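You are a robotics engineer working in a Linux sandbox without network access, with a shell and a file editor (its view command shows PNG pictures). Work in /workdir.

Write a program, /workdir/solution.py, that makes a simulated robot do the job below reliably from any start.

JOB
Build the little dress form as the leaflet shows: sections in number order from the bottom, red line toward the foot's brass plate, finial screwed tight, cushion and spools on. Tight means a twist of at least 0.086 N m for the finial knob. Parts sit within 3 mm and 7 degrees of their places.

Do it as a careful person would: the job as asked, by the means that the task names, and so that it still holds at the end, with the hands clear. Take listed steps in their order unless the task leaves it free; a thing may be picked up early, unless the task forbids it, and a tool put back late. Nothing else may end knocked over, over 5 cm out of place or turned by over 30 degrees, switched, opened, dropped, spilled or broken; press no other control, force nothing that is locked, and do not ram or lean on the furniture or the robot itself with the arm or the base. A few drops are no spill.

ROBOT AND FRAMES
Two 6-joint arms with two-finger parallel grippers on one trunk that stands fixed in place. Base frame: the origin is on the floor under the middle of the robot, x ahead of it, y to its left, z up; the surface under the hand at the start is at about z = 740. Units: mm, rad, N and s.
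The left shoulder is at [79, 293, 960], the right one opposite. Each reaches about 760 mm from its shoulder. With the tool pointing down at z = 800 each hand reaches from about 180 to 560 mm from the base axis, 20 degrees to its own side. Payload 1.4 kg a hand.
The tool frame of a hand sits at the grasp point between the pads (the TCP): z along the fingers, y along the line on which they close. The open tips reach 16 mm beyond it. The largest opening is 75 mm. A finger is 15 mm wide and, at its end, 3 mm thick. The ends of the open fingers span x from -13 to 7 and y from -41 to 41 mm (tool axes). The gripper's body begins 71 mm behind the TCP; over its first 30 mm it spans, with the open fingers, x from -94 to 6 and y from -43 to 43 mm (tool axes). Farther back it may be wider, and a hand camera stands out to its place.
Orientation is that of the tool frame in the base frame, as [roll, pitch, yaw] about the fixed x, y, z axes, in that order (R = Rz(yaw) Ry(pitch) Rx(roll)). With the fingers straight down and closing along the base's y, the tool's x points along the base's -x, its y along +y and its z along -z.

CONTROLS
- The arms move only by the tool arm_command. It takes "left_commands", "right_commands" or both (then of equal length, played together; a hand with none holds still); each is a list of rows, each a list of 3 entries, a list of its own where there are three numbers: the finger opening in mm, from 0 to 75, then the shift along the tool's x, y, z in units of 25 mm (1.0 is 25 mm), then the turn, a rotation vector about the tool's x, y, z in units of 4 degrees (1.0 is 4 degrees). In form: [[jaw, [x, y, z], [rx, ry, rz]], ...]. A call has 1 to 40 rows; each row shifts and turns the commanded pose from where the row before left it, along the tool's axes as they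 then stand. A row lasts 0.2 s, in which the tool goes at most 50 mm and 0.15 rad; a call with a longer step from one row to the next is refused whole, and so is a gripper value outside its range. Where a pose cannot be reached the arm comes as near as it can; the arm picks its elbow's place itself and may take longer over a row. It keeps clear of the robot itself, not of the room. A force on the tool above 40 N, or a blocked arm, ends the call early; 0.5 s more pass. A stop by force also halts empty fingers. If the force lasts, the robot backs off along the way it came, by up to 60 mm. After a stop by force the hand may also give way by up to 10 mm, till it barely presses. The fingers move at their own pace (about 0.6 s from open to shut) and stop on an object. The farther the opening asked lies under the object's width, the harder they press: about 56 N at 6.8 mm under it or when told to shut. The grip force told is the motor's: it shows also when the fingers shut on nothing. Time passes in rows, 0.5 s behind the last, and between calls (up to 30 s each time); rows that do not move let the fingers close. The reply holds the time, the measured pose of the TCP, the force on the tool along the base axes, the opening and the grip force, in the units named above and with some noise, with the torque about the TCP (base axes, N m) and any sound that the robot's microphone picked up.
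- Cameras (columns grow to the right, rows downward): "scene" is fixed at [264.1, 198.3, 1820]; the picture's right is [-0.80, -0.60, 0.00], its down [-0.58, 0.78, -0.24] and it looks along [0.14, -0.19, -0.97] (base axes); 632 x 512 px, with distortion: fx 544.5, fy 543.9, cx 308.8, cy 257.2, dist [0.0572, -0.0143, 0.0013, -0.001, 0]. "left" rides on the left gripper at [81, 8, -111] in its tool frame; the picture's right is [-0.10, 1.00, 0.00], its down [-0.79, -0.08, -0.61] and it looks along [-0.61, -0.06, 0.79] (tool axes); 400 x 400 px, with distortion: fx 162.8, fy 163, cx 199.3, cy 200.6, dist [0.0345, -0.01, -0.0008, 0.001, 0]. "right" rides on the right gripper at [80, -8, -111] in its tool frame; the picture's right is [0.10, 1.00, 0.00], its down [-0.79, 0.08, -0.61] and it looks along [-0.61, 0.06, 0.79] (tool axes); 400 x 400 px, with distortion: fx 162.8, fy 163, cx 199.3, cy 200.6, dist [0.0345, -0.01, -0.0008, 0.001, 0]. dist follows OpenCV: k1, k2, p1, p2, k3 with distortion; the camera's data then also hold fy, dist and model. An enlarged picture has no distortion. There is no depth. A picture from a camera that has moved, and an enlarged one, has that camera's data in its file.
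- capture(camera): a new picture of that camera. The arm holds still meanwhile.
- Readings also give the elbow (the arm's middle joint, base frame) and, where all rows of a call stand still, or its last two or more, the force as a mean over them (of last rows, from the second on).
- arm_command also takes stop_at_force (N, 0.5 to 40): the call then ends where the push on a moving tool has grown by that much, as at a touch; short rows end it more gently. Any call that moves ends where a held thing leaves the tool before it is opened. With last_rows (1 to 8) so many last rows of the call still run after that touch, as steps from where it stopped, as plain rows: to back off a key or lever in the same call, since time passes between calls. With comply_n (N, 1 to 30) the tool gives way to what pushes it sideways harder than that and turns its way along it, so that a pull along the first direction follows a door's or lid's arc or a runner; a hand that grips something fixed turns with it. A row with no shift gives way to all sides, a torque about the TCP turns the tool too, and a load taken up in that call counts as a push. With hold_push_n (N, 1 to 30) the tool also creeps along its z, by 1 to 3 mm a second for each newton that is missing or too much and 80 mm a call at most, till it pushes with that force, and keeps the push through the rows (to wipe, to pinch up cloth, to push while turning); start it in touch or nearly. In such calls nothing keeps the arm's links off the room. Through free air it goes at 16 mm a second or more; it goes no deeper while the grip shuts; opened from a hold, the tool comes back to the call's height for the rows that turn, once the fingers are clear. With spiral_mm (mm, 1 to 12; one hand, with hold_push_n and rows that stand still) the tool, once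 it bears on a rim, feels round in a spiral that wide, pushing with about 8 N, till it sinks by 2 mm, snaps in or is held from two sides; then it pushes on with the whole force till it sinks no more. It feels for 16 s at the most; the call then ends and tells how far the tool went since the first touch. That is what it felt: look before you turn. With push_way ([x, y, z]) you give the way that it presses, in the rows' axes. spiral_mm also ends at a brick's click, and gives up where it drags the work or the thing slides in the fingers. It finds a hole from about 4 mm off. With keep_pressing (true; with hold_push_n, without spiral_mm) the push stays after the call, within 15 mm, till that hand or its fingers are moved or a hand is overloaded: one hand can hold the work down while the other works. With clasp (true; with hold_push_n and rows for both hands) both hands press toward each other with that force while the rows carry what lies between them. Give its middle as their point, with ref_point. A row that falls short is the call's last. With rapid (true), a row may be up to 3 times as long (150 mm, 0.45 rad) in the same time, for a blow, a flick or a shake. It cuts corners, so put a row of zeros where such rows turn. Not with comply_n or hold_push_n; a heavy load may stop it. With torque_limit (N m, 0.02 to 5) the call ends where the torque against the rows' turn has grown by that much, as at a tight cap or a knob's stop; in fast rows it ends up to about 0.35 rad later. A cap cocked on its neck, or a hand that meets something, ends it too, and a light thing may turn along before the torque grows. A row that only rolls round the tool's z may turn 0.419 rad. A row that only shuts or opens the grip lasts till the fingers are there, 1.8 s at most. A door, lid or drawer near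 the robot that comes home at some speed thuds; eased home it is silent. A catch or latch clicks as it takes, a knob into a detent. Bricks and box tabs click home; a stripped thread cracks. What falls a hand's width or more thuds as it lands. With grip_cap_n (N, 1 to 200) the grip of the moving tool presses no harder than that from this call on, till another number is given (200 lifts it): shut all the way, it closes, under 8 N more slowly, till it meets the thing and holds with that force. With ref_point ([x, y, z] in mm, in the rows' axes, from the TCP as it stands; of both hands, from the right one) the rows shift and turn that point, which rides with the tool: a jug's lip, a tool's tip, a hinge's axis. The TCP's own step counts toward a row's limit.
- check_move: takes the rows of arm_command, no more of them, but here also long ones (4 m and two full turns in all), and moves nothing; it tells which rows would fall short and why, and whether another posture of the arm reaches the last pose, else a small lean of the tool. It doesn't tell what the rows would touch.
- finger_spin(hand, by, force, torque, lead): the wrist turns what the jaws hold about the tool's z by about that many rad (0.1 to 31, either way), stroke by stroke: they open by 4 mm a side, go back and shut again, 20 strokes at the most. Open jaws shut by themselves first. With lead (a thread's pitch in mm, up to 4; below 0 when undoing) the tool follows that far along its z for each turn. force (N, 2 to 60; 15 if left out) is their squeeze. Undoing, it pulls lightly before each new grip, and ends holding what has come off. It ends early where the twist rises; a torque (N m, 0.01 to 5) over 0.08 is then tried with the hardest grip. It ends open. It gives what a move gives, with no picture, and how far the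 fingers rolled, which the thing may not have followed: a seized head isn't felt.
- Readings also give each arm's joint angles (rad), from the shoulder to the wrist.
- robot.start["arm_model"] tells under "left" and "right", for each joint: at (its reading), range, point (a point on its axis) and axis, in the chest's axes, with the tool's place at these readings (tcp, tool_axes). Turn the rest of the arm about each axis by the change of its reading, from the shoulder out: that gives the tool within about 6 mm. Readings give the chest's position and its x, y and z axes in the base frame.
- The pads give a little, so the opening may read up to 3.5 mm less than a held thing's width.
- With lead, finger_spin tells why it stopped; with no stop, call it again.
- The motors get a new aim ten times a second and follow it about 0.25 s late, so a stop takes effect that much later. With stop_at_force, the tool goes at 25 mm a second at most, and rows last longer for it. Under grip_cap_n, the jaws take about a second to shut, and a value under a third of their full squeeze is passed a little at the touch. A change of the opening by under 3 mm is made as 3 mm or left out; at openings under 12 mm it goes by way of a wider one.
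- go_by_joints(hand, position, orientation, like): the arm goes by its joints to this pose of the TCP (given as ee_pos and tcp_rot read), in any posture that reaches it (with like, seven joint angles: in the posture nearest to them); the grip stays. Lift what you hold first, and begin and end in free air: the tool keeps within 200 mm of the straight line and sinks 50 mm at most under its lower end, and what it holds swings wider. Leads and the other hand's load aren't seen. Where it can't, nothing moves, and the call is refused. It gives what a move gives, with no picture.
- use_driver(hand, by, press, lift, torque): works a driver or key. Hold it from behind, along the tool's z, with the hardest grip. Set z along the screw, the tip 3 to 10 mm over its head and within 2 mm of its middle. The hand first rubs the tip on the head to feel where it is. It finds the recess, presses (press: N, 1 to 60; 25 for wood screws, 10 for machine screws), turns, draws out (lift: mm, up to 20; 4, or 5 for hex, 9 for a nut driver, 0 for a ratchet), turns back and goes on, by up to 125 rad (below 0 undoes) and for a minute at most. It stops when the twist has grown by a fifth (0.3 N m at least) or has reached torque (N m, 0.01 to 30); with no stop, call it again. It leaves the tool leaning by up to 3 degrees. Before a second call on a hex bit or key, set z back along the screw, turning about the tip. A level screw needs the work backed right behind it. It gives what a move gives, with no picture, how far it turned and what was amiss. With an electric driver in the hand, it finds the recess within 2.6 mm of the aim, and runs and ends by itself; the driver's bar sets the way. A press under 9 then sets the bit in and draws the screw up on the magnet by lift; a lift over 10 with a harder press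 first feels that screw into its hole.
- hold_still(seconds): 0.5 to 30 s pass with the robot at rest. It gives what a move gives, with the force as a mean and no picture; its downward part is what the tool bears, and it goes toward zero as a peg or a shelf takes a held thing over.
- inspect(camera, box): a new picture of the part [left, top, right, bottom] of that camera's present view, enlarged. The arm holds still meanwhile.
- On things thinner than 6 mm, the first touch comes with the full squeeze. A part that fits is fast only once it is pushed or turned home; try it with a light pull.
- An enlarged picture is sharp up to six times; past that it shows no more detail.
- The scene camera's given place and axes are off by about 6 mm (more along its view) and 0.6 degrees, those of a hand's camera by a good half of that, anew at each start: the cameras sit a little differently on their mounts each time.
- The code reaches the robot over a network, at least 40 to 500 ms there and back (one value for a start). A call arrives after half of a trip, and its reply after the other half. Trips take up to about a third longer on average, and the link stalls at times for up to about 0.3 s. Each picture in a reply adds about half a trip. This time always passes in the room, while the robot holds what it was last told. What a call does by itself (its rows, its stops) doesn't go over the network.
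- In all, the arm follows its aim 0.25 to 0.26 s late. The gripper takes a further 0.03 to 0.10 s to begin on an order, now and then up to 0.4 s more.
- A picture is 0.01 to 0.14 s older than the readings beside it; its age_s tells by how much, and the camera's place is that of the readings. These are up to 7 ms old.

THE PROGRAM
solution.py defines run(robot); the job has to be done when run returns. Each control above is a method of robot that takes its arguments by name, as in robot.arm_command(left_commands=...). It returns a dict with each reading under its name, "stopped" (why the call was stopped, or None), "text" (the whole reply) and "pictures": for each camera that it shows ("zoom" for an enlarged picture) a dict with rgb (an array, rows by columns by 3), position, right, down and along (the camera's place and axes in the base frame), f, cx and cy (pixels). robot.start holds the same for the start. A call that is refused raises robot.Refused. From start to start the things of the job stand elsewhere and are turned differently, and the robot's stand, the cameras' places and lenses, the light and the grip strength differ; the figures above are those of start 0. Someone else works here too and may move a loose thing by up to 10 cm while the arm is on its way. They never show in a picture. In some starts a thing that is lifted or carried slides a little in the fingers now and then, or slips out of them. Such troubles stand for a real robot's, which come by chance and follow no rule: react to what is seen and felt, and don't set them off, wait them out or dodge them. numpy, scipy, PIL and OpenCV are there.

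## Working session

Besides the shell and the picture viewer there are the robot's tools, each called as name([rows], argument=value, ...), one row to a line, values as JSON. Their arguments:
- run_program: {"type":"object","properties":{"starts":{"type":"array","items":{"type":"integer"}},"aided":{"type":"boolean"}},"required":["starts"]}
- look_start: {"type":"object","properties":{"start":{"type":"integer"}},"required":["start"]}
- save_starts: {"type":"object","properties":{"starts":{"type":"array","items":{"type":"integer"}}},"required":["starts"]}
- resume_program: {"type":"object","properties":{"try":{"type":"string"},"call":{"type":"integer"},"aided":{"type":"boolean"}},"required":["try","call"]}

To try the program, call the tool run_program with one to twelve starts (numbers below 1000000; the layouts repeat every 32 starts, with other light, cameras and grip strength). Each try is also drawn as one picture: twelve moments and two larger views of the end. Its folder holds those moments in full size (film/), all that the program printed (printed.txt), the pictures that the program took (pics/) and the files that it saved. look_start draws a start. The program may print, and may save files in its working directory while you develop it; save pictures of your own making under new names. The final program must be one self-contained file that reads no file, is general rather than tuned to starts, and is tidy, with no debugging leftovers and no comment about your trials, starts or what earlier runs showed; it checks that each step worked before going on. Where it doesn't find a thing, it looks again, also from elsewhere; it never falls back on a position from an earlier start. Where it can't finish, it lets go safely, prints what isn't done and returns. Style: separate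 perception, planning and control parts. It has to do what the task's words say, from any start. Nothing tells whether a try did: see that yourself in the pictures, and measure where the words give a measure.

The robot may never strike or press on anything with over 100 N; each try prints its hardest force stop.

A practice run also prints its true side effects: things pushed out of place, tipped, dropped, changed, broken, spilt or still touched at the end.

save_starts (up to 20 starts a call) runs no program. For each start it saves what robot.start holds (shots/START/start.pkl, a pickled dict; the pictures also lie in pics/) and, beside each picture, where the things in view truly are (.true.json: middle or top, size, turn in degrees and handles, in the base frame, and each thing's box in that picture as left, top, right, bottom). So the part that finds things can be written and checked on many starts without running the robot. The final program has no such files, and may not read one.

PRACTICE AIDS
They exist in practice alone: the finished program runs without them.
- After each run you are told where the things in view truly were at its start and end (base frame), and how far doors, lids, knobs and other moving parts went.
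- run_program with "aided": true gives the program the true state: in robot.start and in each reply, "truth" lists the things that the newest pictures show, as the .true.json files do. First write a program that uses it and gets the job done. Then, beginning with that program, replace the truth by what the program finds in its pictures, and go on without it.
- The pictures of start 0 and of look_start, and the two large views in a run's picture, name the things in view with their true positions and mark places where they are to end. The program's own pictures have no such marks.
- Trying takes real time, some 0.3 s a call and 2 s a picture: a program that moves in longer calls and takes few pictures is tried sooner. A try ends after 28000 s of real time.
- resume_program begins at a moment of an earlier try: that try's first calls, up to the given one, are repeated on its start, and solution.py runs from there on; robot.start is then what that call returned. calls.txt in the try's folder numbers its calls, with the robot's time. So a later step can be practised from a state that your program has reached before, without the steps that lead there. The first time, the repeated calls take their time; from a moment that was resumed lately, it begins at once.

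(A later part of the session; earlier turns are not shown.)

```bash
cd /workdir; cat src/a_geometry.py src/b_shapes.py
```

```text
"""Builds the little dress form with two soft arms and their wrist cameras.

Units are mm, rad and N. A pose is a 4 x 4 matrix; a twist is a shift followed by a rotation vector.
Each part has its origin in the middle of its underside, z up, and its front (red line, plate) at -y.
"""
import collections
import copy
import functools
import itertools
import math

import cv2
import numpy as np
from scipy import ndimage
from scipy.sparse.csgraph import dijkstra
from scipy.spatial import cKDTree
from scipy.spatial.transform import Rotation

# ======================================================================================================
# Geometry and kinematics
# ======================================================================================================

TABLE = 740.0
UP = np.array([0.0, 0.0, 1.0])
norm = np.linalg.norm


def rx(a):
    c, s = math.cos(a), math.sin(a)
    return np.array([[1, 0, 0], [0, c, -s], [0, s, c]])


def ry(a):
    c, s = math.cos(a), math.sin(a)
    return np.array([[c, 0, s], [0, 1, 0], [-s, 0, c]])


def rz(a):
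    c, s = math.cos(a), math.sin(a)
    return np.array([[c, -s, 0], [s, c, 0], [0, 0, 1]])


def pose(R=np.eye(3), p=(0, 0, 0)):
    T = np.eye(4)
    T[:3, :3], T[:3, 3] = R, p
    return T


def shift(x, y, z):
    return pose(p=(x, y, z))


def inv(T):
    return pose(T[:3, :3].T, -T[:3, :3].T @ T[:3, 3])


def carry(T, points):
    return np.asarray(points) @ T[:3, :3].T + T[:3, 3]


def nudge(t):
    """The pose of a twist."""
    return pose(cv2.Rodrigues(np.array(t[3:], float))[0], t[:3])


def twist(T):
    """The twist of a pose."""
    return np.concatenate([T[:3, 3], Rotation.from_matrix(T[:3, :3]).as_rotvec()])


def adjoint(T):
    """Takes small twists from the frame T to its parent frame."""
    x, y, z = T[:3, 3]
    A = np.zeros((6, 6))
    A[:3, :3] = A[3:, 3:] = T[:3, :3]
    A[:3, 3:] = np.array([[0, -z, y], [z, 0, -x], [-y, x, 0]]) @ T[:3, :3]
    return A


def blend(A, B, share):
    """The pose that lies a share of the straight way from A to B."""
    return A @ nudge(twist(inv(A) @ B) * share)


def wrap(angle):
    return (angle + math.pi) % math.tau - math.pi


def heading(T):
    return math.atan2(T[1, 0], T[0, 0])


def lean(T):
    """How far the z axis of a pose is off the vertical."""
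    return math.acos(np.clip(T[2, 2], -1, 1))


def standing(x, y, yaw=0.0):
    return pose(rz(yaw), (x, y, TABLE))


DOWN = np.diag([-1.0, 1.0, -1.0])


def tool(position, azimuth, tilt):
    """A hand whose fingers close level and point down, tilted forward along the azimuth."""
    return pose(rz(azimuth) @ ry(-tilt) @ DOWN, position)


SIDES = {"left": 1, "right": -1}
SHOULDER = {side: np.array([60.0, 300.0 * s, 960.0]) for side, s in SIDES.items()}
MOUNT = {side: pose(rz(math.pi / 2 + 0.0977 * s) @ rx(-0.659), (80.4, 7.87 * s, -110.8))
         for side, s in SIDES.items()}
UPPER_ARM, FOREARM, WRIST, HAND = 264.0, np.array([245.0, 0.0, 60.0]), 74.0, np.array([44.0, 0.0, 166.3])
JOINT_LOW = np.array([-2.5, -1.536, -1.15, -3.107, -1.536, -2.059])
JOINT_HIGH = np.array([2.5, 2.059, 1.483, -0.035, 1.536, 2.059])
# The elbow's angle from which on an arm counts as stretched.
STRETCHED = -0.6
LINK_MASS = np.array([1.4, 1.0, 0.4, 0.4, 0.9])


def chain(side, q):
    """The tool's pose, and a point on each joint's axis and that axis."""
    turned = rz(q[0])
    shoulder = SHOULDER[side] + turned[:, 0] * 20
    elbow = shoulder + (turned @ ry(q[1]))[:, 2] * UPPER_ARM
    wrist = elbow + turned @ ry(q[1] + q[2]) @ FOREARM
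    pitched = turned @ ry(q[1] + q[2] + q[3])
    knuckle = wrist - pitched[:, 2] * WRIST
    R = pitched @ rx(-q[4]) @ rz(-q[5]) @ DOWN
    points = np.array([SHOULDER[side], shoulder, elbow, wrist, knuckle, knuckle])
    axes = np.array([UP, turned[:, 1], turned[:, 1], turned[:, 1], -pitched[:, 0], R[:, 2]])
    return pose(R, knuckle + R @ HAND), points, axes


def forward(side, q):
    return chain(side, q)[0]


def joints(side, T):
    """The joint angles for a tool pose, and how far (rad) they stay inside their ranges."""
    knuckle = T[:3, 3] - T[:3, :3] @ HAND - SHOULDER[side]
    turn = math.atan2(knuckle[1], knuckle[0])
    M = rz(-turn) @ T[:3, :3] @ DOWN
    pitch = math.atan2(M[0, 2], M[2, 2])
    out = math.hypot(knuckle[0], knuckle[1]) - 20 + WRIST * math.sin(pitch)
    high = knuckle[2] + WRIST * math.cos(pitch)
    forearm = math.hypot(FOREARM[0], FOREARM[2])
    cosine = (out ** 2 + high ** 2 - UPPER_ARM ** 2 - forearm ** 2) / (2 * UPPER_ARM * forearm)
    bend = math.acos(max(-1.0, min(1.0, cosine)))
    lift = math.atan2(out, high) - math.atan2(forearm * math.sin(bend), UPPER_ARM + forearm * math.cos(bend))
    elbow = bend - math.atan2(FOREARM[0], FOREARM[2])
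    q = np.array([turn, lift, elbow, pitch - lift - elbow, math.asin(max(-1.0, min(1.0, M[1, 2]))),
                  math.atan2(-M[1, 0], M[1, 1])])
    return q, min((q - JOINT_LOW).min(), (JOINT_HIGH - q).min())


def gravity_torques(T, points, axes, load):
    """What the arm's own weight and a load at the tool put on each joint, in N m."""
    masses = np.array([(points[1] + points[2]) / 2, (points[2] + points[3]) / 2, points[3], points[4],
                       points[4] + T[:3, 2] * 55])
    torques = -0.001 * load * np.cross(axes, T[:3, 3] - points)[:, 2]
    for joint, first in ((1, 0), (2, 1), (3, 3), (4, 4)):
        x, y, _ = LINK_MASS[first:] @ (masses[first:] - points[joint])
        torques[joint] += (axes[joint, 1] * x - axes[joint, 0] * y) * 0.00981
    return torques
from a_geometry import *

# ======================================================================================================
# Models of the parts and of the hand
# ======================================================================================================

# Colour of each material next to the felt's: log brightness, log red/green, log blue/green.
COLOURS = {
    "felt": (0.0, 0.0, 0.0), "cork": (0.48, 0.56, -0.24), "linen": (0.5, 0.38, 0.07), "peg": (0.8, 0.41, -0.01),
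    "red": (-0.21, 1.5, 0.07), "wood": (-0.19, 0.68, -0.12), "dark wood": (-0.52, 0.65, -0.21),
    "iron": (-0.42, 0.38, 0.17), "dark iron": (-1.0, 0.28, 0.15), "brass": (0.0, 0.65, -0.95),
    "steel": (0.0, 0.33, 0.1), "cream": (0.92, 0.37, 0.14), "velvet": (-0.09, 1.25, 0.26),
    "blue": (0.0, -0.08, 0.68), "yellow": (0.16, 0.5, -0.88), "hole": (-1.2, 0.4, 0.0),
    "gripper": (-0.7, 0.33, 0.2),
}
MATERIAL = {name: i for i, name in enumerate(COLOURS)}
PALETTE = np.array(list(COLOURS.values()))


def oval(half_width, front=None, back=None, power=2.0, corners=32):
    front = half_width if front is None else front
    back = front if back is None else back
    angle = np.arange(corners) * math.tau / corners
    c, s = np.cos(angle), np.sin(angle)
    return np.column_stack([half_width * np.sign(c) * abs(c) ** (2 / power),
                            np.where(s < 0, front, back) * np.sign(s) * abs(s) ** (2 / power)])


def disc(radius, corners=24):
    return oval(radius, corners=corners)


def rectangle(x0, x1, y0, y1):
    return np.array([[x1, y1], [x0, y1], [x0, y0], [x1, y0]], float)


def square(half):
    return rectangle(-half, half, -half, half)


class Shape:
    """A coloured triangle mesh that knows which of its edges show in a picture."""

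    def __init__(self, tolerance=0.35):
        """The real edges may lie off the model's by the tolerance."""
        self.vertices, self.faces, self.materials, self.edges, self.tolerance = [], [], [], [], tolerance

    def loft(self, rings, at=(0, 0), creased=False):
        """Adds a solid. A ring is (z, outline, material from there on, whether the ring is a sharp edge)."""
        n, first, face0 = len(rings[0][1]), len(self.vertices), len(self.faces)
        for z, outline, _, _ in rings:
            self.vertices += [(x, y, z) for x, y in outline + at]
        self.vertices += [(*(outline.mean(0) + at), z) for z, outline, _, _ in (rings[-1], rings[0])]
        top, last = len(self.vertices) - 2, len(rings) - 1
        lid = face0 + 2 * n * last
        for k, (_, _, material, sharp) in enumerate(rings):
            for i in range(n):
                a, b = first + k * n + i, first + k * n + (i + 1) % n
                above = face0 + 2 * (k * n + i) if k < last else lid + i
                below = face0 + 2 * ((k - 1) * n + i) + 1 if k else lid + n + i
                self.edges.append((a, b, above, below, sharp))
                new = [(a, b, top)]
                if k < last:
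                    new = [(a, b, b + n), (a, b + n, a + n)]
                    self.edges.append((a, a + n, above + 1, face0 + 2 * (k * n + (i - 1) % n), creased))
                self.faces += new
                self.materials += [MATERIAL[material]] * len(new)
        self.faces += [(first + (i + 1) % n, first + i, top + 1) for i in range(n)]
        self.materials += [MATERIAL[rings[0][2]]] * n
        return self

    def paint(self, corners, material):
        """Adds a flat mark."""
        n, first, face = len(corners), len(self.vertices), len(self.faces)
        self.vertices += corners
        self.faces += [(first, first + i, first + i + 1) for i in range(1, n - 1)]
        self.materials += [MATERIAL[material]] * (n - 2)
        self.edges += [(first + i, first + (i + 1) % n, face, face, True) for i in range(n)]
        return self

    def finish(self):
        """Freezes the mesh and spreads points over it: few for rating colours, many for keeping clear of it."""
        self.vertices, self.faces = np.array(self.vertices, float), np.array(self.faces)
        self.materials, self.edges = np.array(self.materials), np.array(self.edges, int)
        a, b, c = self.vertices[self.faces].transpose(1, 0, 2)
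        self.normals = np.cross(b - a, c - a)
        areas = norm(self.normals, axis=1) / 2
        self.normals /= 2 * areas[:, None] + 1e-12
        self.low, self.high = self.vertices.min(0), self.vertices.max(0)
        self.middle, self.height = np.array([0, 0, (self.low[2] + self.high[2]) / 2]), self.high[2]
        self.radius, self.size = norm(self.vertices[:, :2], axis=1).max(), norm(self.high - self.low)
        total = np.cumsum(areas * (self.materials != MATERIAL["hole"]))

        def scatter(count):
            face = np.searchsorted(total, (np.arange(count) + 0.5) / count * total[-1])
            u, v = (np.arange(count)[:, None] * [0.7548777, 0.5698403] % 1).T[:, :, None]
            return a[face] + np.sqrt(u) * ((b - a)[face] * v + (c - a)[face] * (1 - v)), face

        self.patches, face = scatter(240)
        self.patch_normals, self.patch_materials = self.normals[face], self.materials[face]
        self.patch_area = total[-1] / 240
        self.skin = np.vstack([self.vertices, scatter(int(total[-1] / 30))[0]])
        self.centre = self.patches.mean(0)
        return self

    def resting(self, R):
        """The pose with a turn in which the shape lies on the plane z = 0, with its middle over the origin."""
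        return pose(R, [*-(R @ self.middle)[:2], -(self.vertices @ R[2]).min()])

    def topples(self, azimuth, slant):
        """The slant in which the shape comes to rest from another one, with the same side of it raised."""
        slants = np.linspace(0, math.pi, 61)
        ups = np.column_stack([np.sin(slants), 0 * slants, np.cos(slants)]) @ rz(-azimuth)
        heights, k = ((self.centre - self.vertices) @ ups.T).max(0), abs(slants - slant).argmin()
        while (lowest := min(range(max(k - 1, 0), min(k + 2, 61)), key=heights.__getitem__)) != k:
            k = lowest
        return slants[k]


# Half width, front and back of the form at each joint between sections, and half way up each section.
SEAMS = [(43, 27, 29), (43.5, 27, 31), (41, 26, 29), (35, 24, 24), (31, 22, 20), (34, 25, 22), (38, 34, 24),
         (41, 26, 24)]
BELLIES = [(43.7, 27.3, 30.3), (42.6, 26.7, 30.3), (38.4, 25.3, 26.7), (33.4, 23.2, 22.2), (32.9, 23.7, 21.4),
           (36.3, 29.9, 23.5), (39.9, 30.4, 24.5)]
SECTION, PEG, PEGS = 21.0, 8.0, ((-16.0, 4.0), (16.0, 2.75))
PIN = 62.6


def contour(half_width, front, back):
    return oval(half_width, front, back, 2.37)


def with_mark(shape, z, front):
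    return shape.paint([(x, y - front, z + 0.02) for x, y in ((0, 0.6), (4, 7.1), (-4, 7.1))], "red")


def with_line(shape, *ridge):
    """Draws the red line up the front, through points (z, front)."""
    for low, high in zip(ridge, ridge[1:]):
        shape.paint([(x, -0.1 - front, z) for x, (z, front) in ((-0.9, low), (0.9, low), (0.9, high), (-0.9, high))], "red")
    return shape


def with_pegs(shape, z):
    for x, r in PEGS:
        shape.loft([(z, disc(r, 12), "linen", 0), (z + PEG - 1.35, disc(r, 12), "peg", 0),
                    (z + PEG, disc(r - 1.35, 12), "peg", 0)], (x, 0))
    return shape


def section_shape(number):
    shape = Shape().loft([(0, contour(*SEAMS[number - 1]), "linen", 1),
                          (SECTION / 2, contour(*BELLIES[number - 1]), "linen", 0),
                          (SECTION, contour(*SEAMS[number]), "cork", 1)])
    with_line(shape, (0, SEAMS[number - 1][1]), (SECTION / 2, BELLIES[number - 1][1]), (SECTION, SEAMS[number][1]))
    return with_mark(with_pegs(shape, SECTION), SECTION, SEAMS[number][1])


def board_shape():
    rim = np.array(SEAMS[0])
    shape = Shape().loft([(0, contour(*rim - 5.9), "dark wood", 1), (7, contour(*rim), "dark wood", 0),
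                          (18, contour(*rim), "wood", 1)])
    return with_mark(with_pegs(shape, 18), 18, rim[1])


def shoulder_shape():
    shape = Shape().loft([(0, contour(*SEAMS[7]), "linen", 1), (9, contour(43.5, 22.4, 23.1), "linen", 0),
                          (14.2, contour(35.6, 19.8, 21), "linen", 0), (21, contour(19, 16, 17), "cork", 1)])
    shape.loft([(21, disc(3, 12), "steel", 0), (46, disc(3, 12), "steel", 0), (46.8, disc(2, 12), "steel", 0)])
    return with_mark(with_line(shape, (0, SEAMS[7][1]), (9, 22.4), (14.2, 19.8), (21, 16)), 21, 16)


def neck_shape():
    return Shape().loft([(0, disc(15.5), "linen", 1), (18, disc(13), "cream", 1), (18, disc(3.7), "hole", 1),
                         (1, disc(3.7), "hole", 0)])


def spool_shape(thread):
    return Shape(0.55).loft([(0, disc(14.55), "linen", 1), (3, disc(14.4), thread, 1), (29, disc(14.4), "linen", 1),
                             (32, disc(14.55), "cream", 1), (32, disc(3.8), "hole", 1), (1, disc(3.8), "hole", 0)])


def finial_shape():
    ball = [(20 + 9 * math.sin(a), disc(9 * math.cos(a)), "wood", 0) for a in np.radians([-40, -15, 10, 35, 58, 80])]
    return Shape().loft([(0, disc(14), "dark wood", 1), (10, disc(14), "wood", 1), (13.4, disc(6.3), "wood", 0),
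                         *ball])


def cushion_shape():
    outside = [(10 + 10 * math.sin(a), disc(21.2 + 7.7 * math.cos(a)), "velvet", 0)
               for a in np.radians([-90, -55, -25, 0, 25, 55, 90])]
    return Shape(0.9).loft([*outside, (20, disc(14.9), "hole", 1), (0.1, disc(14.9), "felt", 0)])


def foot_shape():
    def plate(inset):
        return oval(86.7 - inset, 57.7 - inset, corners=48)

    shape = Shape().loft([(0, plate(0), "dark iron", 1), (8.25, plate(0), "iron", 0), (12, plate(4.8), "iron", 0)])
    shape.loft([(12, square(10), "dark iron", 1), (32, square(10), "iron", 1), (32, square(6.1), "dark iron", 1),
                (13, square(6.1), "dark iron", 0)])
    for x in (-PIN, PIN):
        shape.loft([(12, disc(2.55, 12), "steel", 0), (44.9, disc(2.55, 12), "cream", 0),
                    (46.4, disc(1.05, 12), "cream", 0)], (x, 0))
    return shape.paint([(x, y, 12.5) for x, y in rectangle(-20, 20, -50, -37.1)], "brass")


def pole_shape():
    turned = [(17.8, 12.45, "dark wood", 1), (22.6, 12.45, "wood", 0), (26.5, 9.0, "dark wood", 0),
              (38, 11.75, "dark wood", 0), (71.4, 9.9, "dark wood", 0), (75.4, 12.5, "dark wood", 0),
              (80, 12.5, "wood", 1)]
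    shape = Shape().loft([(0, square(5.7), "dark wood", 1), (17.8, square(5.7), "wood", 0)])
    shape.loft([(z, disc(r), material, sharp) for z, r, material, sharp in turned])
    return shape.loft([(80, square(5.7), "dark wood", 1), (92.7, square(5.7), "wood", 1)])


SECTIONS = [f"section {number}" for number in range(1, 8)]
SHAPES = {name: shape.finish() for name, shape in {
    "foot": foot_shape(), "blue spool": spool_shape("blue"), "cushion": cushion_shape(),
    "yellow spool": spool_shape("yellow"), "pole": pole_shape(), "hem board": board_shape(),
    **{name: section_shape(number + 1) for number, name in enumerate(SECTIONS)},
    "shoulder": shoulder_shape(), "neck": neck_shape(), "finial": finial_shape()}.items()}
ROUND = {"blue spool", "yellow spool", "cushion", "neck", "finial"}


def falls_of(name):
    """The poses, other than upright, in which a part can come to lie."""
    shape, either_way_up = SHAPES[name], name in ("blue spool", "yellow spool", "cushion", "pole")
    poses = [shape.resting(rx(angle)) for angle in np.radians(np.arange(0, 360, 3))]
    heights = np.array([carry(T, shape.centre)[2] for T in poses])
    stable = heights == ndimage.minimum_filter1d(heights, 9, mode="wrap")
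    last = 0 if name == "foot" else 40 if either_way_up else 60 if name in ROUND else 100
    return [poses[k] for k in np.flatnonzero(stable) if 20 <= k <= last]


FALLS = {name: falls_of(name) for name in SHAPES}

# A finger's cross sections: the tool's z, its back edge (x), and its inner and outer face (y) when shut.
FINGER = [(-62, -90, 3.8, 23), (-53, -90, 3.5, 23), (-44, -65.6, 2.7, 21.4), (-33, -48.2, 2.0, 16.6),
          (-20, -36.7, 1.3, 11.2), (-7, -25.2, 0.5, 6.7), (4, -15.4, 0, 5.0), (16, -4.5, 0, 2.7)]
FINGER_FRONT, TIP, WIDEST = 7.0, 16.0, 75.0


def add_finger(shape, sign, gap):
    def outline(back, inner, outer):
        return rectangle(back, FINGER_FRONT, *sorted((sign * (gap / 2 + inner), sign * (gap / 2 + outer))))

    return shape.loft([(z, outline(*rest), "gripper", 0) for z, *rest in FINGER])


@functools.lru_cache(None)
def finger_shapes(gap):
    return [add_finger(Shape(), sign, gap).finish() for sign in (1, -1)]


OPEN_FINGERS = add_finger(add_finger(Shape(), 1, WIDEST), -1, WIDEST).finish()
PALM = [Shape().loft([(z, outline, "gripper", 0) for z in span]).finish() for span, outline in (
    ((-101, -58), rectangle(-94, 12, -62, 62)), ((-160, -101), disc(36, 12) + [-44, 0]))]
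```

```bash
cd /workdir; cat src/c_vision.py src/d_belief.py
```

```text
from b_shapes import *

# ======================================================================================================
# Perception: one picture
# ======================================================================================================


def colour_features(rgb):
    """Log brightness, log red/green and log blue/green."""
    logs = np.log(rgb + 6.0)
    return np.stack([logs.mean(-1), logs[..., 0] - logs[..., 1], logs[..., 2] - logs[..., 1]], -1)


class View:
    """A picture with its lens."""

    def __init__(self, image, focal, centre, lens):
        self.image, self.focal, self.centre, self.lens = image, focal, centre, lens
        self.extent = np.array(image.shape[1::-1])

    @classmethod
    def of(cls, picture):
        return cls(picture["rgb"].astype(np.float32), np.array([picture["f"], picture.get("fy", picture["f"])]),
                   np.array([picture["cx"], picture["cy"]]), picture.get("dist"))

    def shrunk(self, factor):
        if factor < 1.2:
            return self
        size = np.round(self.extent / factor).astype(int)
        scale = size / self.extent
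        return View(cv2.resize(self.image, tuple(size), interpolation=cv2.INTER_AREA), self.focal * scale,
                    (self.centre + 0.5) * scale - 0.5, self.lens)

    def distort(self, x):
        if self.lens is None:
            return x
        k1, k2, p1, p2 = self.lens[:4]
        r2 = np.minimum((x ** 2).sum(-1, keepdims=True), 4)
        return (x * (1 + k1 * r2 + k2 * r2 ** 2) + 2 * x[..., :1] * x[..., 1:] * [p1, p2]
                + (r2 + 2 * x ** 2) * [p2, p1])

    def project(self, points):
        """Pixels of points given in the camera's frame."""
        return self.distort(points[..., :2] / np.maximum(points[..., 2:], 1)) * self.focal + self.centre

    def rays(self, pixels):
        x = seen = (pixels - self.centre) / self.focal
        for _ in range(4):
            x = x + seen - self.distort(x)
        return np.concatenate([x, np.ones_like(x[..., :1])], -1)

    def holds(self, pixels, border=0):
        return ((pixels >= border) & (pixels <= self.extent - 1 - border)).all(-1)

    def silhouette(self, solids, grown=0):
        """Mask of the pixels that the solids (shape, pose in the camera) cover."""
        mask = np.zeros(self.image.shape[:2], np.uint8)
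        for shape, T in solids:
            points = carry(T, shape.vertices)
            if points[:, 2].min() > 5:
                pixels = np.round(np.clip(self.project(points), -4000, 4000) * 8).astype(np.int32)
                cv2.fillConvexPoly(mask, cv2.convexHull(pixels), 1, shift=3)
        return cv2.dilate(mask, np.ones((2 * grown + 1,) * 2, np.uint8)) > 0


def sample(image, pixels):
    return cv2.remap(image, pixels.astype(np.float32), None, cv2.INTER_LINEAR, borderMode=cv2.BORDER_REPLICATE)


def cast(rays, solids):
    """Depth and material (-1 for none) of what rays (x, y, 1) meet first."""
    depth, material = np.full(len(rays), 1e5), np.full(len(rays), -1)
    for shape, T in solids:
        points = carry(T, shape.vertices)
        if points[:, 2].min() < 5:
            continue
        flat = points[:, :2] / points[:, 2:]
        near = np.flatnonzero(((rays[:, :2] > flat.min(0)) & (rays[:, :2] < flat.max(0))).all(1))
        if not len(near):
            continue
        normals, corners = shape.normals @ T[:3, :3].T, points[shape.faces]
        offsets = (normals * corners[:, 0]).sum(1)
        facing = np.flatnonzero(offsets < 0)
        corners, through = corners[facing], rays[near]
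        inside = np.all([through @ np.cross(corners[:, i], corners[:, i - 1]).T >= 0 for i in range(3)], 0)
        ray, face = np.nonzero(inside)
        ray, face = near[ray], facing[face]
        z = offsets[face] / np.minimum((rays[ray] * normals[face]).sum(1), -1e-9)
        np.minimum.at(depth, ray, z)
        first = z <= depth[ray]
        material[ray[first]] = shape.materials[face[first]]
    return depth, material


class Outline:
    """Points on the visible edges of a posed shape, each matched to an edge in the picture."""

    def __init__(self, view, shape, T, others, reach, on_felt):
        self.view = view
        self.spread(shape, T, others)
        if len(self.points):
            self.match(reach, on_felt)

    def spread(self, shape, T, others):
        view, vertices = self.view, carry(T, shape.vertices)
        facing = ((shape.normals @ T[:3, :3].T) * vertices[shape.faces[:, 0]]).sum(1) < 0
        a, b, one, two, sharp = shape.edges.T
        shown = (facing[one] != facing[two]) | (facing[one] & (sharp > 0))
        a, b, pixels = a[shown], b[shown], view.project(vertices)
        lengths = np.minimum(norm(pixels[b] - pixels[a], axis=1), 1000) + 1e-9
        ends = np.cumsum(lengths)
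        step = max(3.0, ends[-1] / 400)
        along = np.arange(step / 2, ends[-1], step)
        edge = np.searchsorted(ends, along)
        a, b, share = a[edge], b[edge], ((ends[edge] - along) / lengths[edge])[:, None]
        points = vertices[a] * share + vertices[b] * (1 - share)
        normals = (pixels[b] - pixels[a])[:, ::-1] * [1, -1] / lengths[edge, None]
        rays = points / np.maximum(points[:, 2:], 1)
        aside = np.pad(normals, ((0, 0), (0, 1))) * np.maximum(0.3 / np.maximum(points[:, 2:], 1), 1 / view.focal[0])
        depth, material = cast(np.vstack([rays, rays - aside, rays + aside]), [(shape, T), *others])
        depth, material = depth.reshape(3, -1), material.reshape(3, -1)
        seen = (depth[0] > points[:, 2] - 1) & (points[:, 2] > 10) & view.holds(view.project(points), 3)
        self.points, self.normals = carry(inv(T), points[seen]), normals[seen]
        self.pixels, self.sides = view.project(points[seen]), material[1:, seen]

    def match(self, reach, on_felt):
        """Seeks along each normal the step in colour that the materials on the two sides should give."""
        offsets = np.arange(-reach - 3, reach + 3.01, 0.5)
        lines = self.pixels[:, None] + self.normals[:, None] * offsets[:, None]
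        tangents = (self.normals[:, ::-1] * [1, -1])[:, None]
        profiles = sum(sample(self.view.image, lines + tangents * k) for k in (-1.5, 0, 1.5)) / 3
        slopes = 2 * ndimage.gaussian_filter1d(colour_features(profiles + 6), 1.6, axis=1, order=1)
        expected = PALETTE[np.maximum(self.sides[1], 0)] - PALETTE[np.maximum(self.sides[0], 0)]
        tint = norm(expected[:, 1:], axis=1)
        weights = np.column_stack([0.7 * np.clip(expected[:, 0] / 0.5, -1, 1),
                                   2.0 * expected[:, 1:] / np.maximum(tint, 0.18)[:, None]])
        scores = (slopes * weights[:, None]).sum(2) + 0.3 * abs(slopes[..., 0])
        self.contrast = np.clip(tint / 0.2 + abs(expected[:, 0]) / 0.7, 0.15, 1)
        if not on_felt:
            free = (self.sides < 0).any(0)
            scores[free] = (1.6 * norm(slopes[..., 1:], axis=2) + abs(slopes[..., 0]))[free]
        rows = np.arange(len(scores))
        best = (scores * np.exp(-0.5 * (offsets / reach) ** 2) * (abs(offsets) <= reach)).argmax(1)
        best = np.clip(best, 4, len(offsets) - 5)
        light = ndimage.gaussian_filter1d((profiles / 255) ** 2.2, 1.6, axis=1, order=1)
        ridge = (light * light[rows, best][:, None]).sum(2)
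        window = best[:, None] + np.arange(-3, 4)
        peak = window[rows, ridge[rows[:, None], window].argmax(1)]
        before, top, after = (ridge[rows, peak + k] for k in (-1, 0, 1))
        fine = np.clip(0.5 * (before - after) / np.minimum(before - 2 * top + after, -1e-12), -1, 1)
        self.found = self.pixels + self.normals * (offsets[peak] + 0.5 * fine)[:, None]
        self.strength = np.clip((scores[rows, best] - 0.025) / 0.06, 0, 1) * (abs(peak - best) < 3)

    def errors(self, T):
        """The distances in pixels left at pose T, and how a twist of T shrinks them."""
        points = carry(T, self.points)
        across = self.normals * self.view.focal / points[:, 2:]
        pull = np.column_stack([across, -(across * points[:, :2]).sum(1) / points[:, 2]]) @ T[:3, :3]
        return (((self.found - self.view.project(points)) * self.normals).sum(1),
                np.hstack([pull, np.cross(self.points, pull)]))


class Sighting:
    """A shape fitted to a picture: its pose in the camera, how well it fits, and what the picture tells of it."""

    def __init__(self, view, shape, guess, doubt, others, on_felt, slack, start=None):
        """The guess has the covariance doubt; the edges are sought up to slack mm from the start."""
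        self.shape, self.pose = shape, guess if start is None else start
        self.quality = self.support = self.marked = 0.0
        self.pixel = pixel = max(carry(guess, shape.middle)[2], 30) / view.focal[0]
        trust = np.linalg.inv(doubt + np.diag([0.01] * 3 + [1e-6] * 3))
        coarse = max(slack / pixel / 5, 1)
        for factor, reach in ((coarse, 5), (coarse, 3), (coarse ** 0.5, 3), (1, 2)):
            outline = Outline(view.shrunk(factor), shape, self.pose, others, reach, on_felt)
            if len(outline.points) < 12:
                return
            for scale in (reach / 2, reach / 4, 0.6):
                errors, slopes = outline.errors(self.pose)
                weights = outline.strength / (1 + (errors / scale) ** 2) ** 2
                weighted = slopes.T * weights / (0.25 * max(1, weights.sum() / 80))
                self.information, pull = weighted @ slopes, weighted @ errors
                step = np.linalg.solve(self.information + trust, pull + trust @ twist(inv(self.pose) @ guess))
                self.pose, self.pull = self.pose @ nudge(step), pull - self.information @ step
        close = abs(outline.errors(self.pose)[0]) < max(0.7, shape.tolerance / pixel)
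        met = close * np.minimum(2 * outline.strength, 1)
        self.support = outline.contrast @ met
        self.quality = self.support / outline.contrast.sum()
        marks = np.isin(outline.sides, [MATERIAL["red"], MATERIAL["brass"]]).any(0)
        self.marked = met[marks].sum() / (marks.sum() + 1)
        self.outline = outline

    def measurement(self, expected):
        """The twist from an expected pose to the seen one, and its covariance."""
        noise = np.linalg.inv(self.information + np.diag([1e-4] * 3 + [1e-1] * 3))
        middle = carry(self.pose, self.shape.middle)
        ray = middle @ self.pose[:3, :3]
        relative = 0.5 * self.pixel / self.shape.size
        bias = np.diag([(0.2 * self.pixel + 0.04) ** 2] * 3 + [(1.5 * relative + 0.002) ** 2] * 3)
        bias[:3, :3] += np.outer(ray, ray) * (relative + 0.001) ** 2
        lever = adjoint(shift(*self.shape.middle))
        return twist(inv(expected) @ self.pose) + noise @ self.pull, noise + lever @ bias @ lever.T


def felt_share(features):
    """How surely each pixel is felt, from its colour features next to the felt's."""
    return 1 / (1 + np.exp(np.clip((norm(features[..., 1:], axis=-1) - 0.19) / 0.025, -20, 20)))


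class Colouring:
    """How well each pixel of a picture suits each material; rates poses of a shape by that."""

    def __init__(self, view, felt, hidden):
        self.view = view = view.shrunk(view.focal[0] / 260)
        features = colour_features(cv2.GaussianBlur(view.image, (0, 0), 0.6)) - felt
        bare = felt_share(features)
        spread = 0.11 + 0.12 * norm(PALETTE[:, 1:], axis=1)
        distance = ((features - PALETTE[:, None, None]) / np.column_stack([spread * 0 + 0.55, spread, spread])
                    [:, None, None]) ** 2
        maps = (1 - bare) * (0.1 + 0.9 * np.exp(-0.5 * distance.sum(3))) - bare
        maps[MATERIAL["felt"]] = 0
        self.maps = np.pad(maps * ~view.silhouette(hidden), ((0, 0), (1, 1), (1, 1)))

    def rate(self, shape, poses):
        """Grows with the area that a shape covers at each pose and with the share of it that suits."""
        turned = poses[:, :3, :3].transpose(0, 2, 1)
        points = shape.patches @ turned + poses[:, None, :3, 3]
        facing = -np.einsum("ijk,ijk->ij", shape.patch_normals @ turned, points)
        pixels = np.clip(self.view.project(points) + 1.5, 0, self.view.extent + 1).astype(int)
        suits = self.maps[shape.patch_materials, pixels[..., 1], pixels[..., 0]]
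        areas = np.maximum(facing, 0) / np.maximum(points[..., 2], 30) ** 3 * shape.patch_area
        suited = (areas * suits).sum(1)
        return suited * abs(suited) / (areas.sum(1) + 1e-9)

    def climb(self, shape, start, doubt, count=300, rounds=4):
        """The best rated pose near a start with the covariance doubt, and its rating."""
        random = np.random.default_rng(0)
        values, vectors = np.linalg.eigh(doubt)
        root = vectors * np.sqrt(np.maximum(values, 0))
        for scale in 0.55 ** np.arange(rounds):
            twists = random.normal(size=(count, 6)) @ root.T * scale
            twists[0] = 0
            poses = np.tile(np.eye(4), (count, 1, 1))
            poses[:, :3, :3], poses[:, :3, 3] = Rotation.from_rotvec(twists[:, 3:]).as_matrix(), twists[:, :3]
            ratings = self.rate(shape, start @ poses)
            start = start @ poses[ratings.argmax()]
        return start, ratings.max()
from c_vision import *

# ======================================================================================================
# Perception: what is known of the arms and the parts
# ======================================================================================================

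# How an arm's true pose departs from its readings: joint offsets, sag per N m, play, a rest that changes with
# the posture, and twists of the shoulder and of the camera on its mount. Usual values and their spread.
OFFSET, SAG, PLAY, REST, STAND, SEAT = (slice(6 * i, 6 * i + 6) for i in range(6))
ARM_USUAL = np.concatenate([
    [0, 0.005, 0, 0, 0, 0], [0, 0.0007, 0.0005, 0.009, 0.015, 0], [-0.003, -0.0008, 0, 0, -0.0016, -0.0006],
    np.zeros(6), [0, 0, 0, -0.0015, -0.016, 0], np.zeros(6)])
ARM_SPREAD = np.concatenate([
    [0.012, 0.01, 0.01, 0.03, 0.035, 0.045], [0, 0.0006, 0.0006, 0.006, 0.008, 0], [0.0012] + [0.0008] * 5,
    [0.0015, 0.001, 0.001, 0.0013, 0.0016, 0.0016], [7, 4, 5, 0.003, 0.006, 0.001], [3, 3, 6, 0.006, 0.006, 0.006]])
# How much less sure the pose of a fallen part is.
FALLEN = np.array([0, 0, 1.5, 0.08, 0.08, 0])


class Setback(Exception):
    """A step did not work out as planned."""


def on_table(across, turn):
    """The spread of a part that stands on the table."""
    return np.array([across, across, 0.1, 0.002, 0.002, turn])


class Belief:
    """A Kalman filter over the calibration of both arms and the poses of the parts."""

    def __init__(self):
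        sizes = {**{side: len(ARM_USUAL) for side in SIDES}, **{name: 6 for name in SHAPES}}
        ends = np.cumsum(list(sizes.values()))
        self.slot = {key: slice(end - size, end) for (key, size), end in zip(sizes.items(), ends)}
        self.covariance = np.diag(np.concatenate([ARM_SPREAD, ARM_SPREAD, np.zeros(6 * len(SHAPES))]) ** 2)
        self.arm = {side: ARM_USUAL.copy() for side in SIDES}
        self.q, self.pushed = {side: np.zeros(6) for side in SIDES}, {side: np.zeros(6) for side in SIDES}
        self.borne, self.poses, self.holder, self.met = dict.fromkeys(SIDES, 0.0), {}, {}, set()

    def read(self, side, q, lag, borne):
        """Takes in an arm's joint angles, how far they trail their command, and the weight that it bears."""
        kept = math.exp(-norm(q - self.q[side]) / 0.5)
        rest = np.arange(REST.start, REST.stop) + self.slot[side].start
        self.arm[side][REST] *= kept
        self.covariance[rest] *= kept
        self.covariance[:, rest] *= kept
        self.covariance[rest, rest] += (1 - kept ** 2) * ARM_SPREAD[REST] ** 2
        self.q[side], self.pushed[side], self.borne[side] = q, np.clip(lag / 0.004, -1, 1), borne

    def hand(self, side, q=None, pushed=None):
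        """The true pose of a tool, now or at other joint readings."""
        arm = self.arm[side]
        q = self.q[side] if q is None else q
        pushed = self.pushed[side] if pushed is None else pushed
        rest = arm[REST] * math.exp(-norm(q - self.q[side]) / 0.5)
        torques = gravity_torques(*chain(side, q), self.borne[side])
        true = q + arm[OFFSET] + arm[SAG] * torques + arm[PLAY] * pushed + rest
        return shift(*SHOULDER[side]) @ nudge(arm[STAND]) @ shift(*-SHOULDER[side]) @ forward(side, true)

    def mount(self, side):
        return MOUNT[side] @ nudge(self.arm[side][SEAT])

    def camera(self, side):
        return self.hand(side) @ self.mount(side)

    def readings_for(self, side, T):
        """The joint readings at which the tool truly has the pose T, and their margin to the limits."""
        told = T
        for _ in range(3):
            q = joints(side, told)[0]
            told = forward(side, q) @ inv(self.hand(side, q)) @ T
        return joints(side, told)

    def where(self, name):
        if name not in self.poses:
            raise Setback(f"the {name} has gone from its place")
        return self.hand(self.holder[name]) @ self.poses[name] if name in self.holder else self.poses[name]

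    @property
    def lost(self):
        return self.met - set(self.poses)

    def fallen(self, name):
        return name not in self.holder and lean(self.poses[name]) > 0.5

    def on_foot(self, name):
        """Whether a part is on or over the foot."""
        if name == "foot" or "foot" not in self.poses or self.fallen(name):
            return False
        return norm((self.where(name) - self.where("foot"))[:2, 3]) < 70

    def put(self, name, T, spread, holder=None):
        """Starts afresh on a part; a held part's pose is given in the tool's frame."""
        self.forget(name)
        self.poses[name] = T
        self.met.add(name)
        if holder:
            self.holder[name] = holder
        slot = self.slot[name]
        self.covariance[slot], self.covariance[:, slot] = 0, 0
        self.loosen(name, spread + FALLEN * self.fallen(name))

    def put_on(self, name, under, T, spread):
        """Starts afresh on a part that rests on another, and so shares that one's errors."""
        self.put(name, T, spread)
        own, other, carried = self.slot[name], self.slot[under], adjoint(inv(T) @ self.poses[under])
        shared = carried @ self.covariance[other]
        self.covariance[own] += shared
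        self.covariance[:, own] += shared.T
        self.covariance[own, own] += shared[:, other] @ carried.T

    def loosen(self, name, spread):
        """Allows for a part having moved. The pole's turn, which hardly shows, is kept by fingers and socket."""
        if name == "pole" and (name in self.holder or self.on_foot(name)):
            spread = spread * [1, 1, 1, 1, 1, 0]
        shape = SHAPES[name]
        level = adjoint(pose(self.poses[name][:3, :3].T, shape.middle) if self.fallen(name) else np.eye(4))
        self.covariance[self.slot[name], self.slot[name]] += level @ np.diag(np.square(spread)) @ level.T

    def forget(self, name):
        self.poses.pop(name, None)
        self.holder.pop(name, None)

    def hand_slopes(self, side):
        """How the state twists a tool, in the base frame."""
        T, points, axes = chain(side, self.q[side])
        screws = np.hstack([np.cross(points, axes), axes]).T
        slopes = np.zeros((6, len(self.covariance)))
        slopes[:, self.slot[side]] = np.hstack([
            screws, screws * gravity_torques(T, points, axes, self.borne[side]), screws * self.pushed[side], screws,
            adjoint(shift(*SHOULDER[side])), np.zeros((6, 6))])
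        return slopes

    def expect(self, side, name):
        """The pose of a part (None: of the hand itself) in a camera, and how the state twists it."""
        T = self.hand(side) if name is None else self.where(name)
        seen = inv(self.camera(side)) @ T
        slopes = np.zeros((6, len(self.covariance)))
        if name is not None:
            moved = self.hand_slopes(self.holder[name]) if name in self.holder else 0
            slopes = adjoint(inv(T)) @ (moved - self.hand_slopes(side))
            slopes[:, self.slot[name]] = np.eye(6)
        slopes[:, self.slot[side]][:, SEAT] = -adjoint(inv(seen))
        return seen, slopes

    def doubt(self, slopes):
        return slopes @ self.covariance @ slopes.T

    def absorb(self, side, name, sighting, gate=40.0):
        """Corrects the state by a sighting, unless that is too unlikely; tells whether it did."""
        expected, slopes = self.expect(side, name)
        change, noise = sighting.measurement(expected)
        noise[5, 5] += 1.0 if name in ROUND else 0.0
        weight = np.linalg.inv(self.doubt(slopes) + noise)
        self.surprise = change @ weight @ change
        if self.surprise > gate:
            return False
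        shared = self.covariance @ slopes.T
        step = shared @ weight @ change
        self.covariance -= shared @ weight @ shared.T
        self.covariance = (self.covariance + self.covariance.T) / 2
        for key in SIDES:
            self.arm[key] += step[self.slot[key]]
        for key in self.poses:
            self.poses[key] = self.poses[key] @ nudge(step[self.slot[key]])
        return True
```

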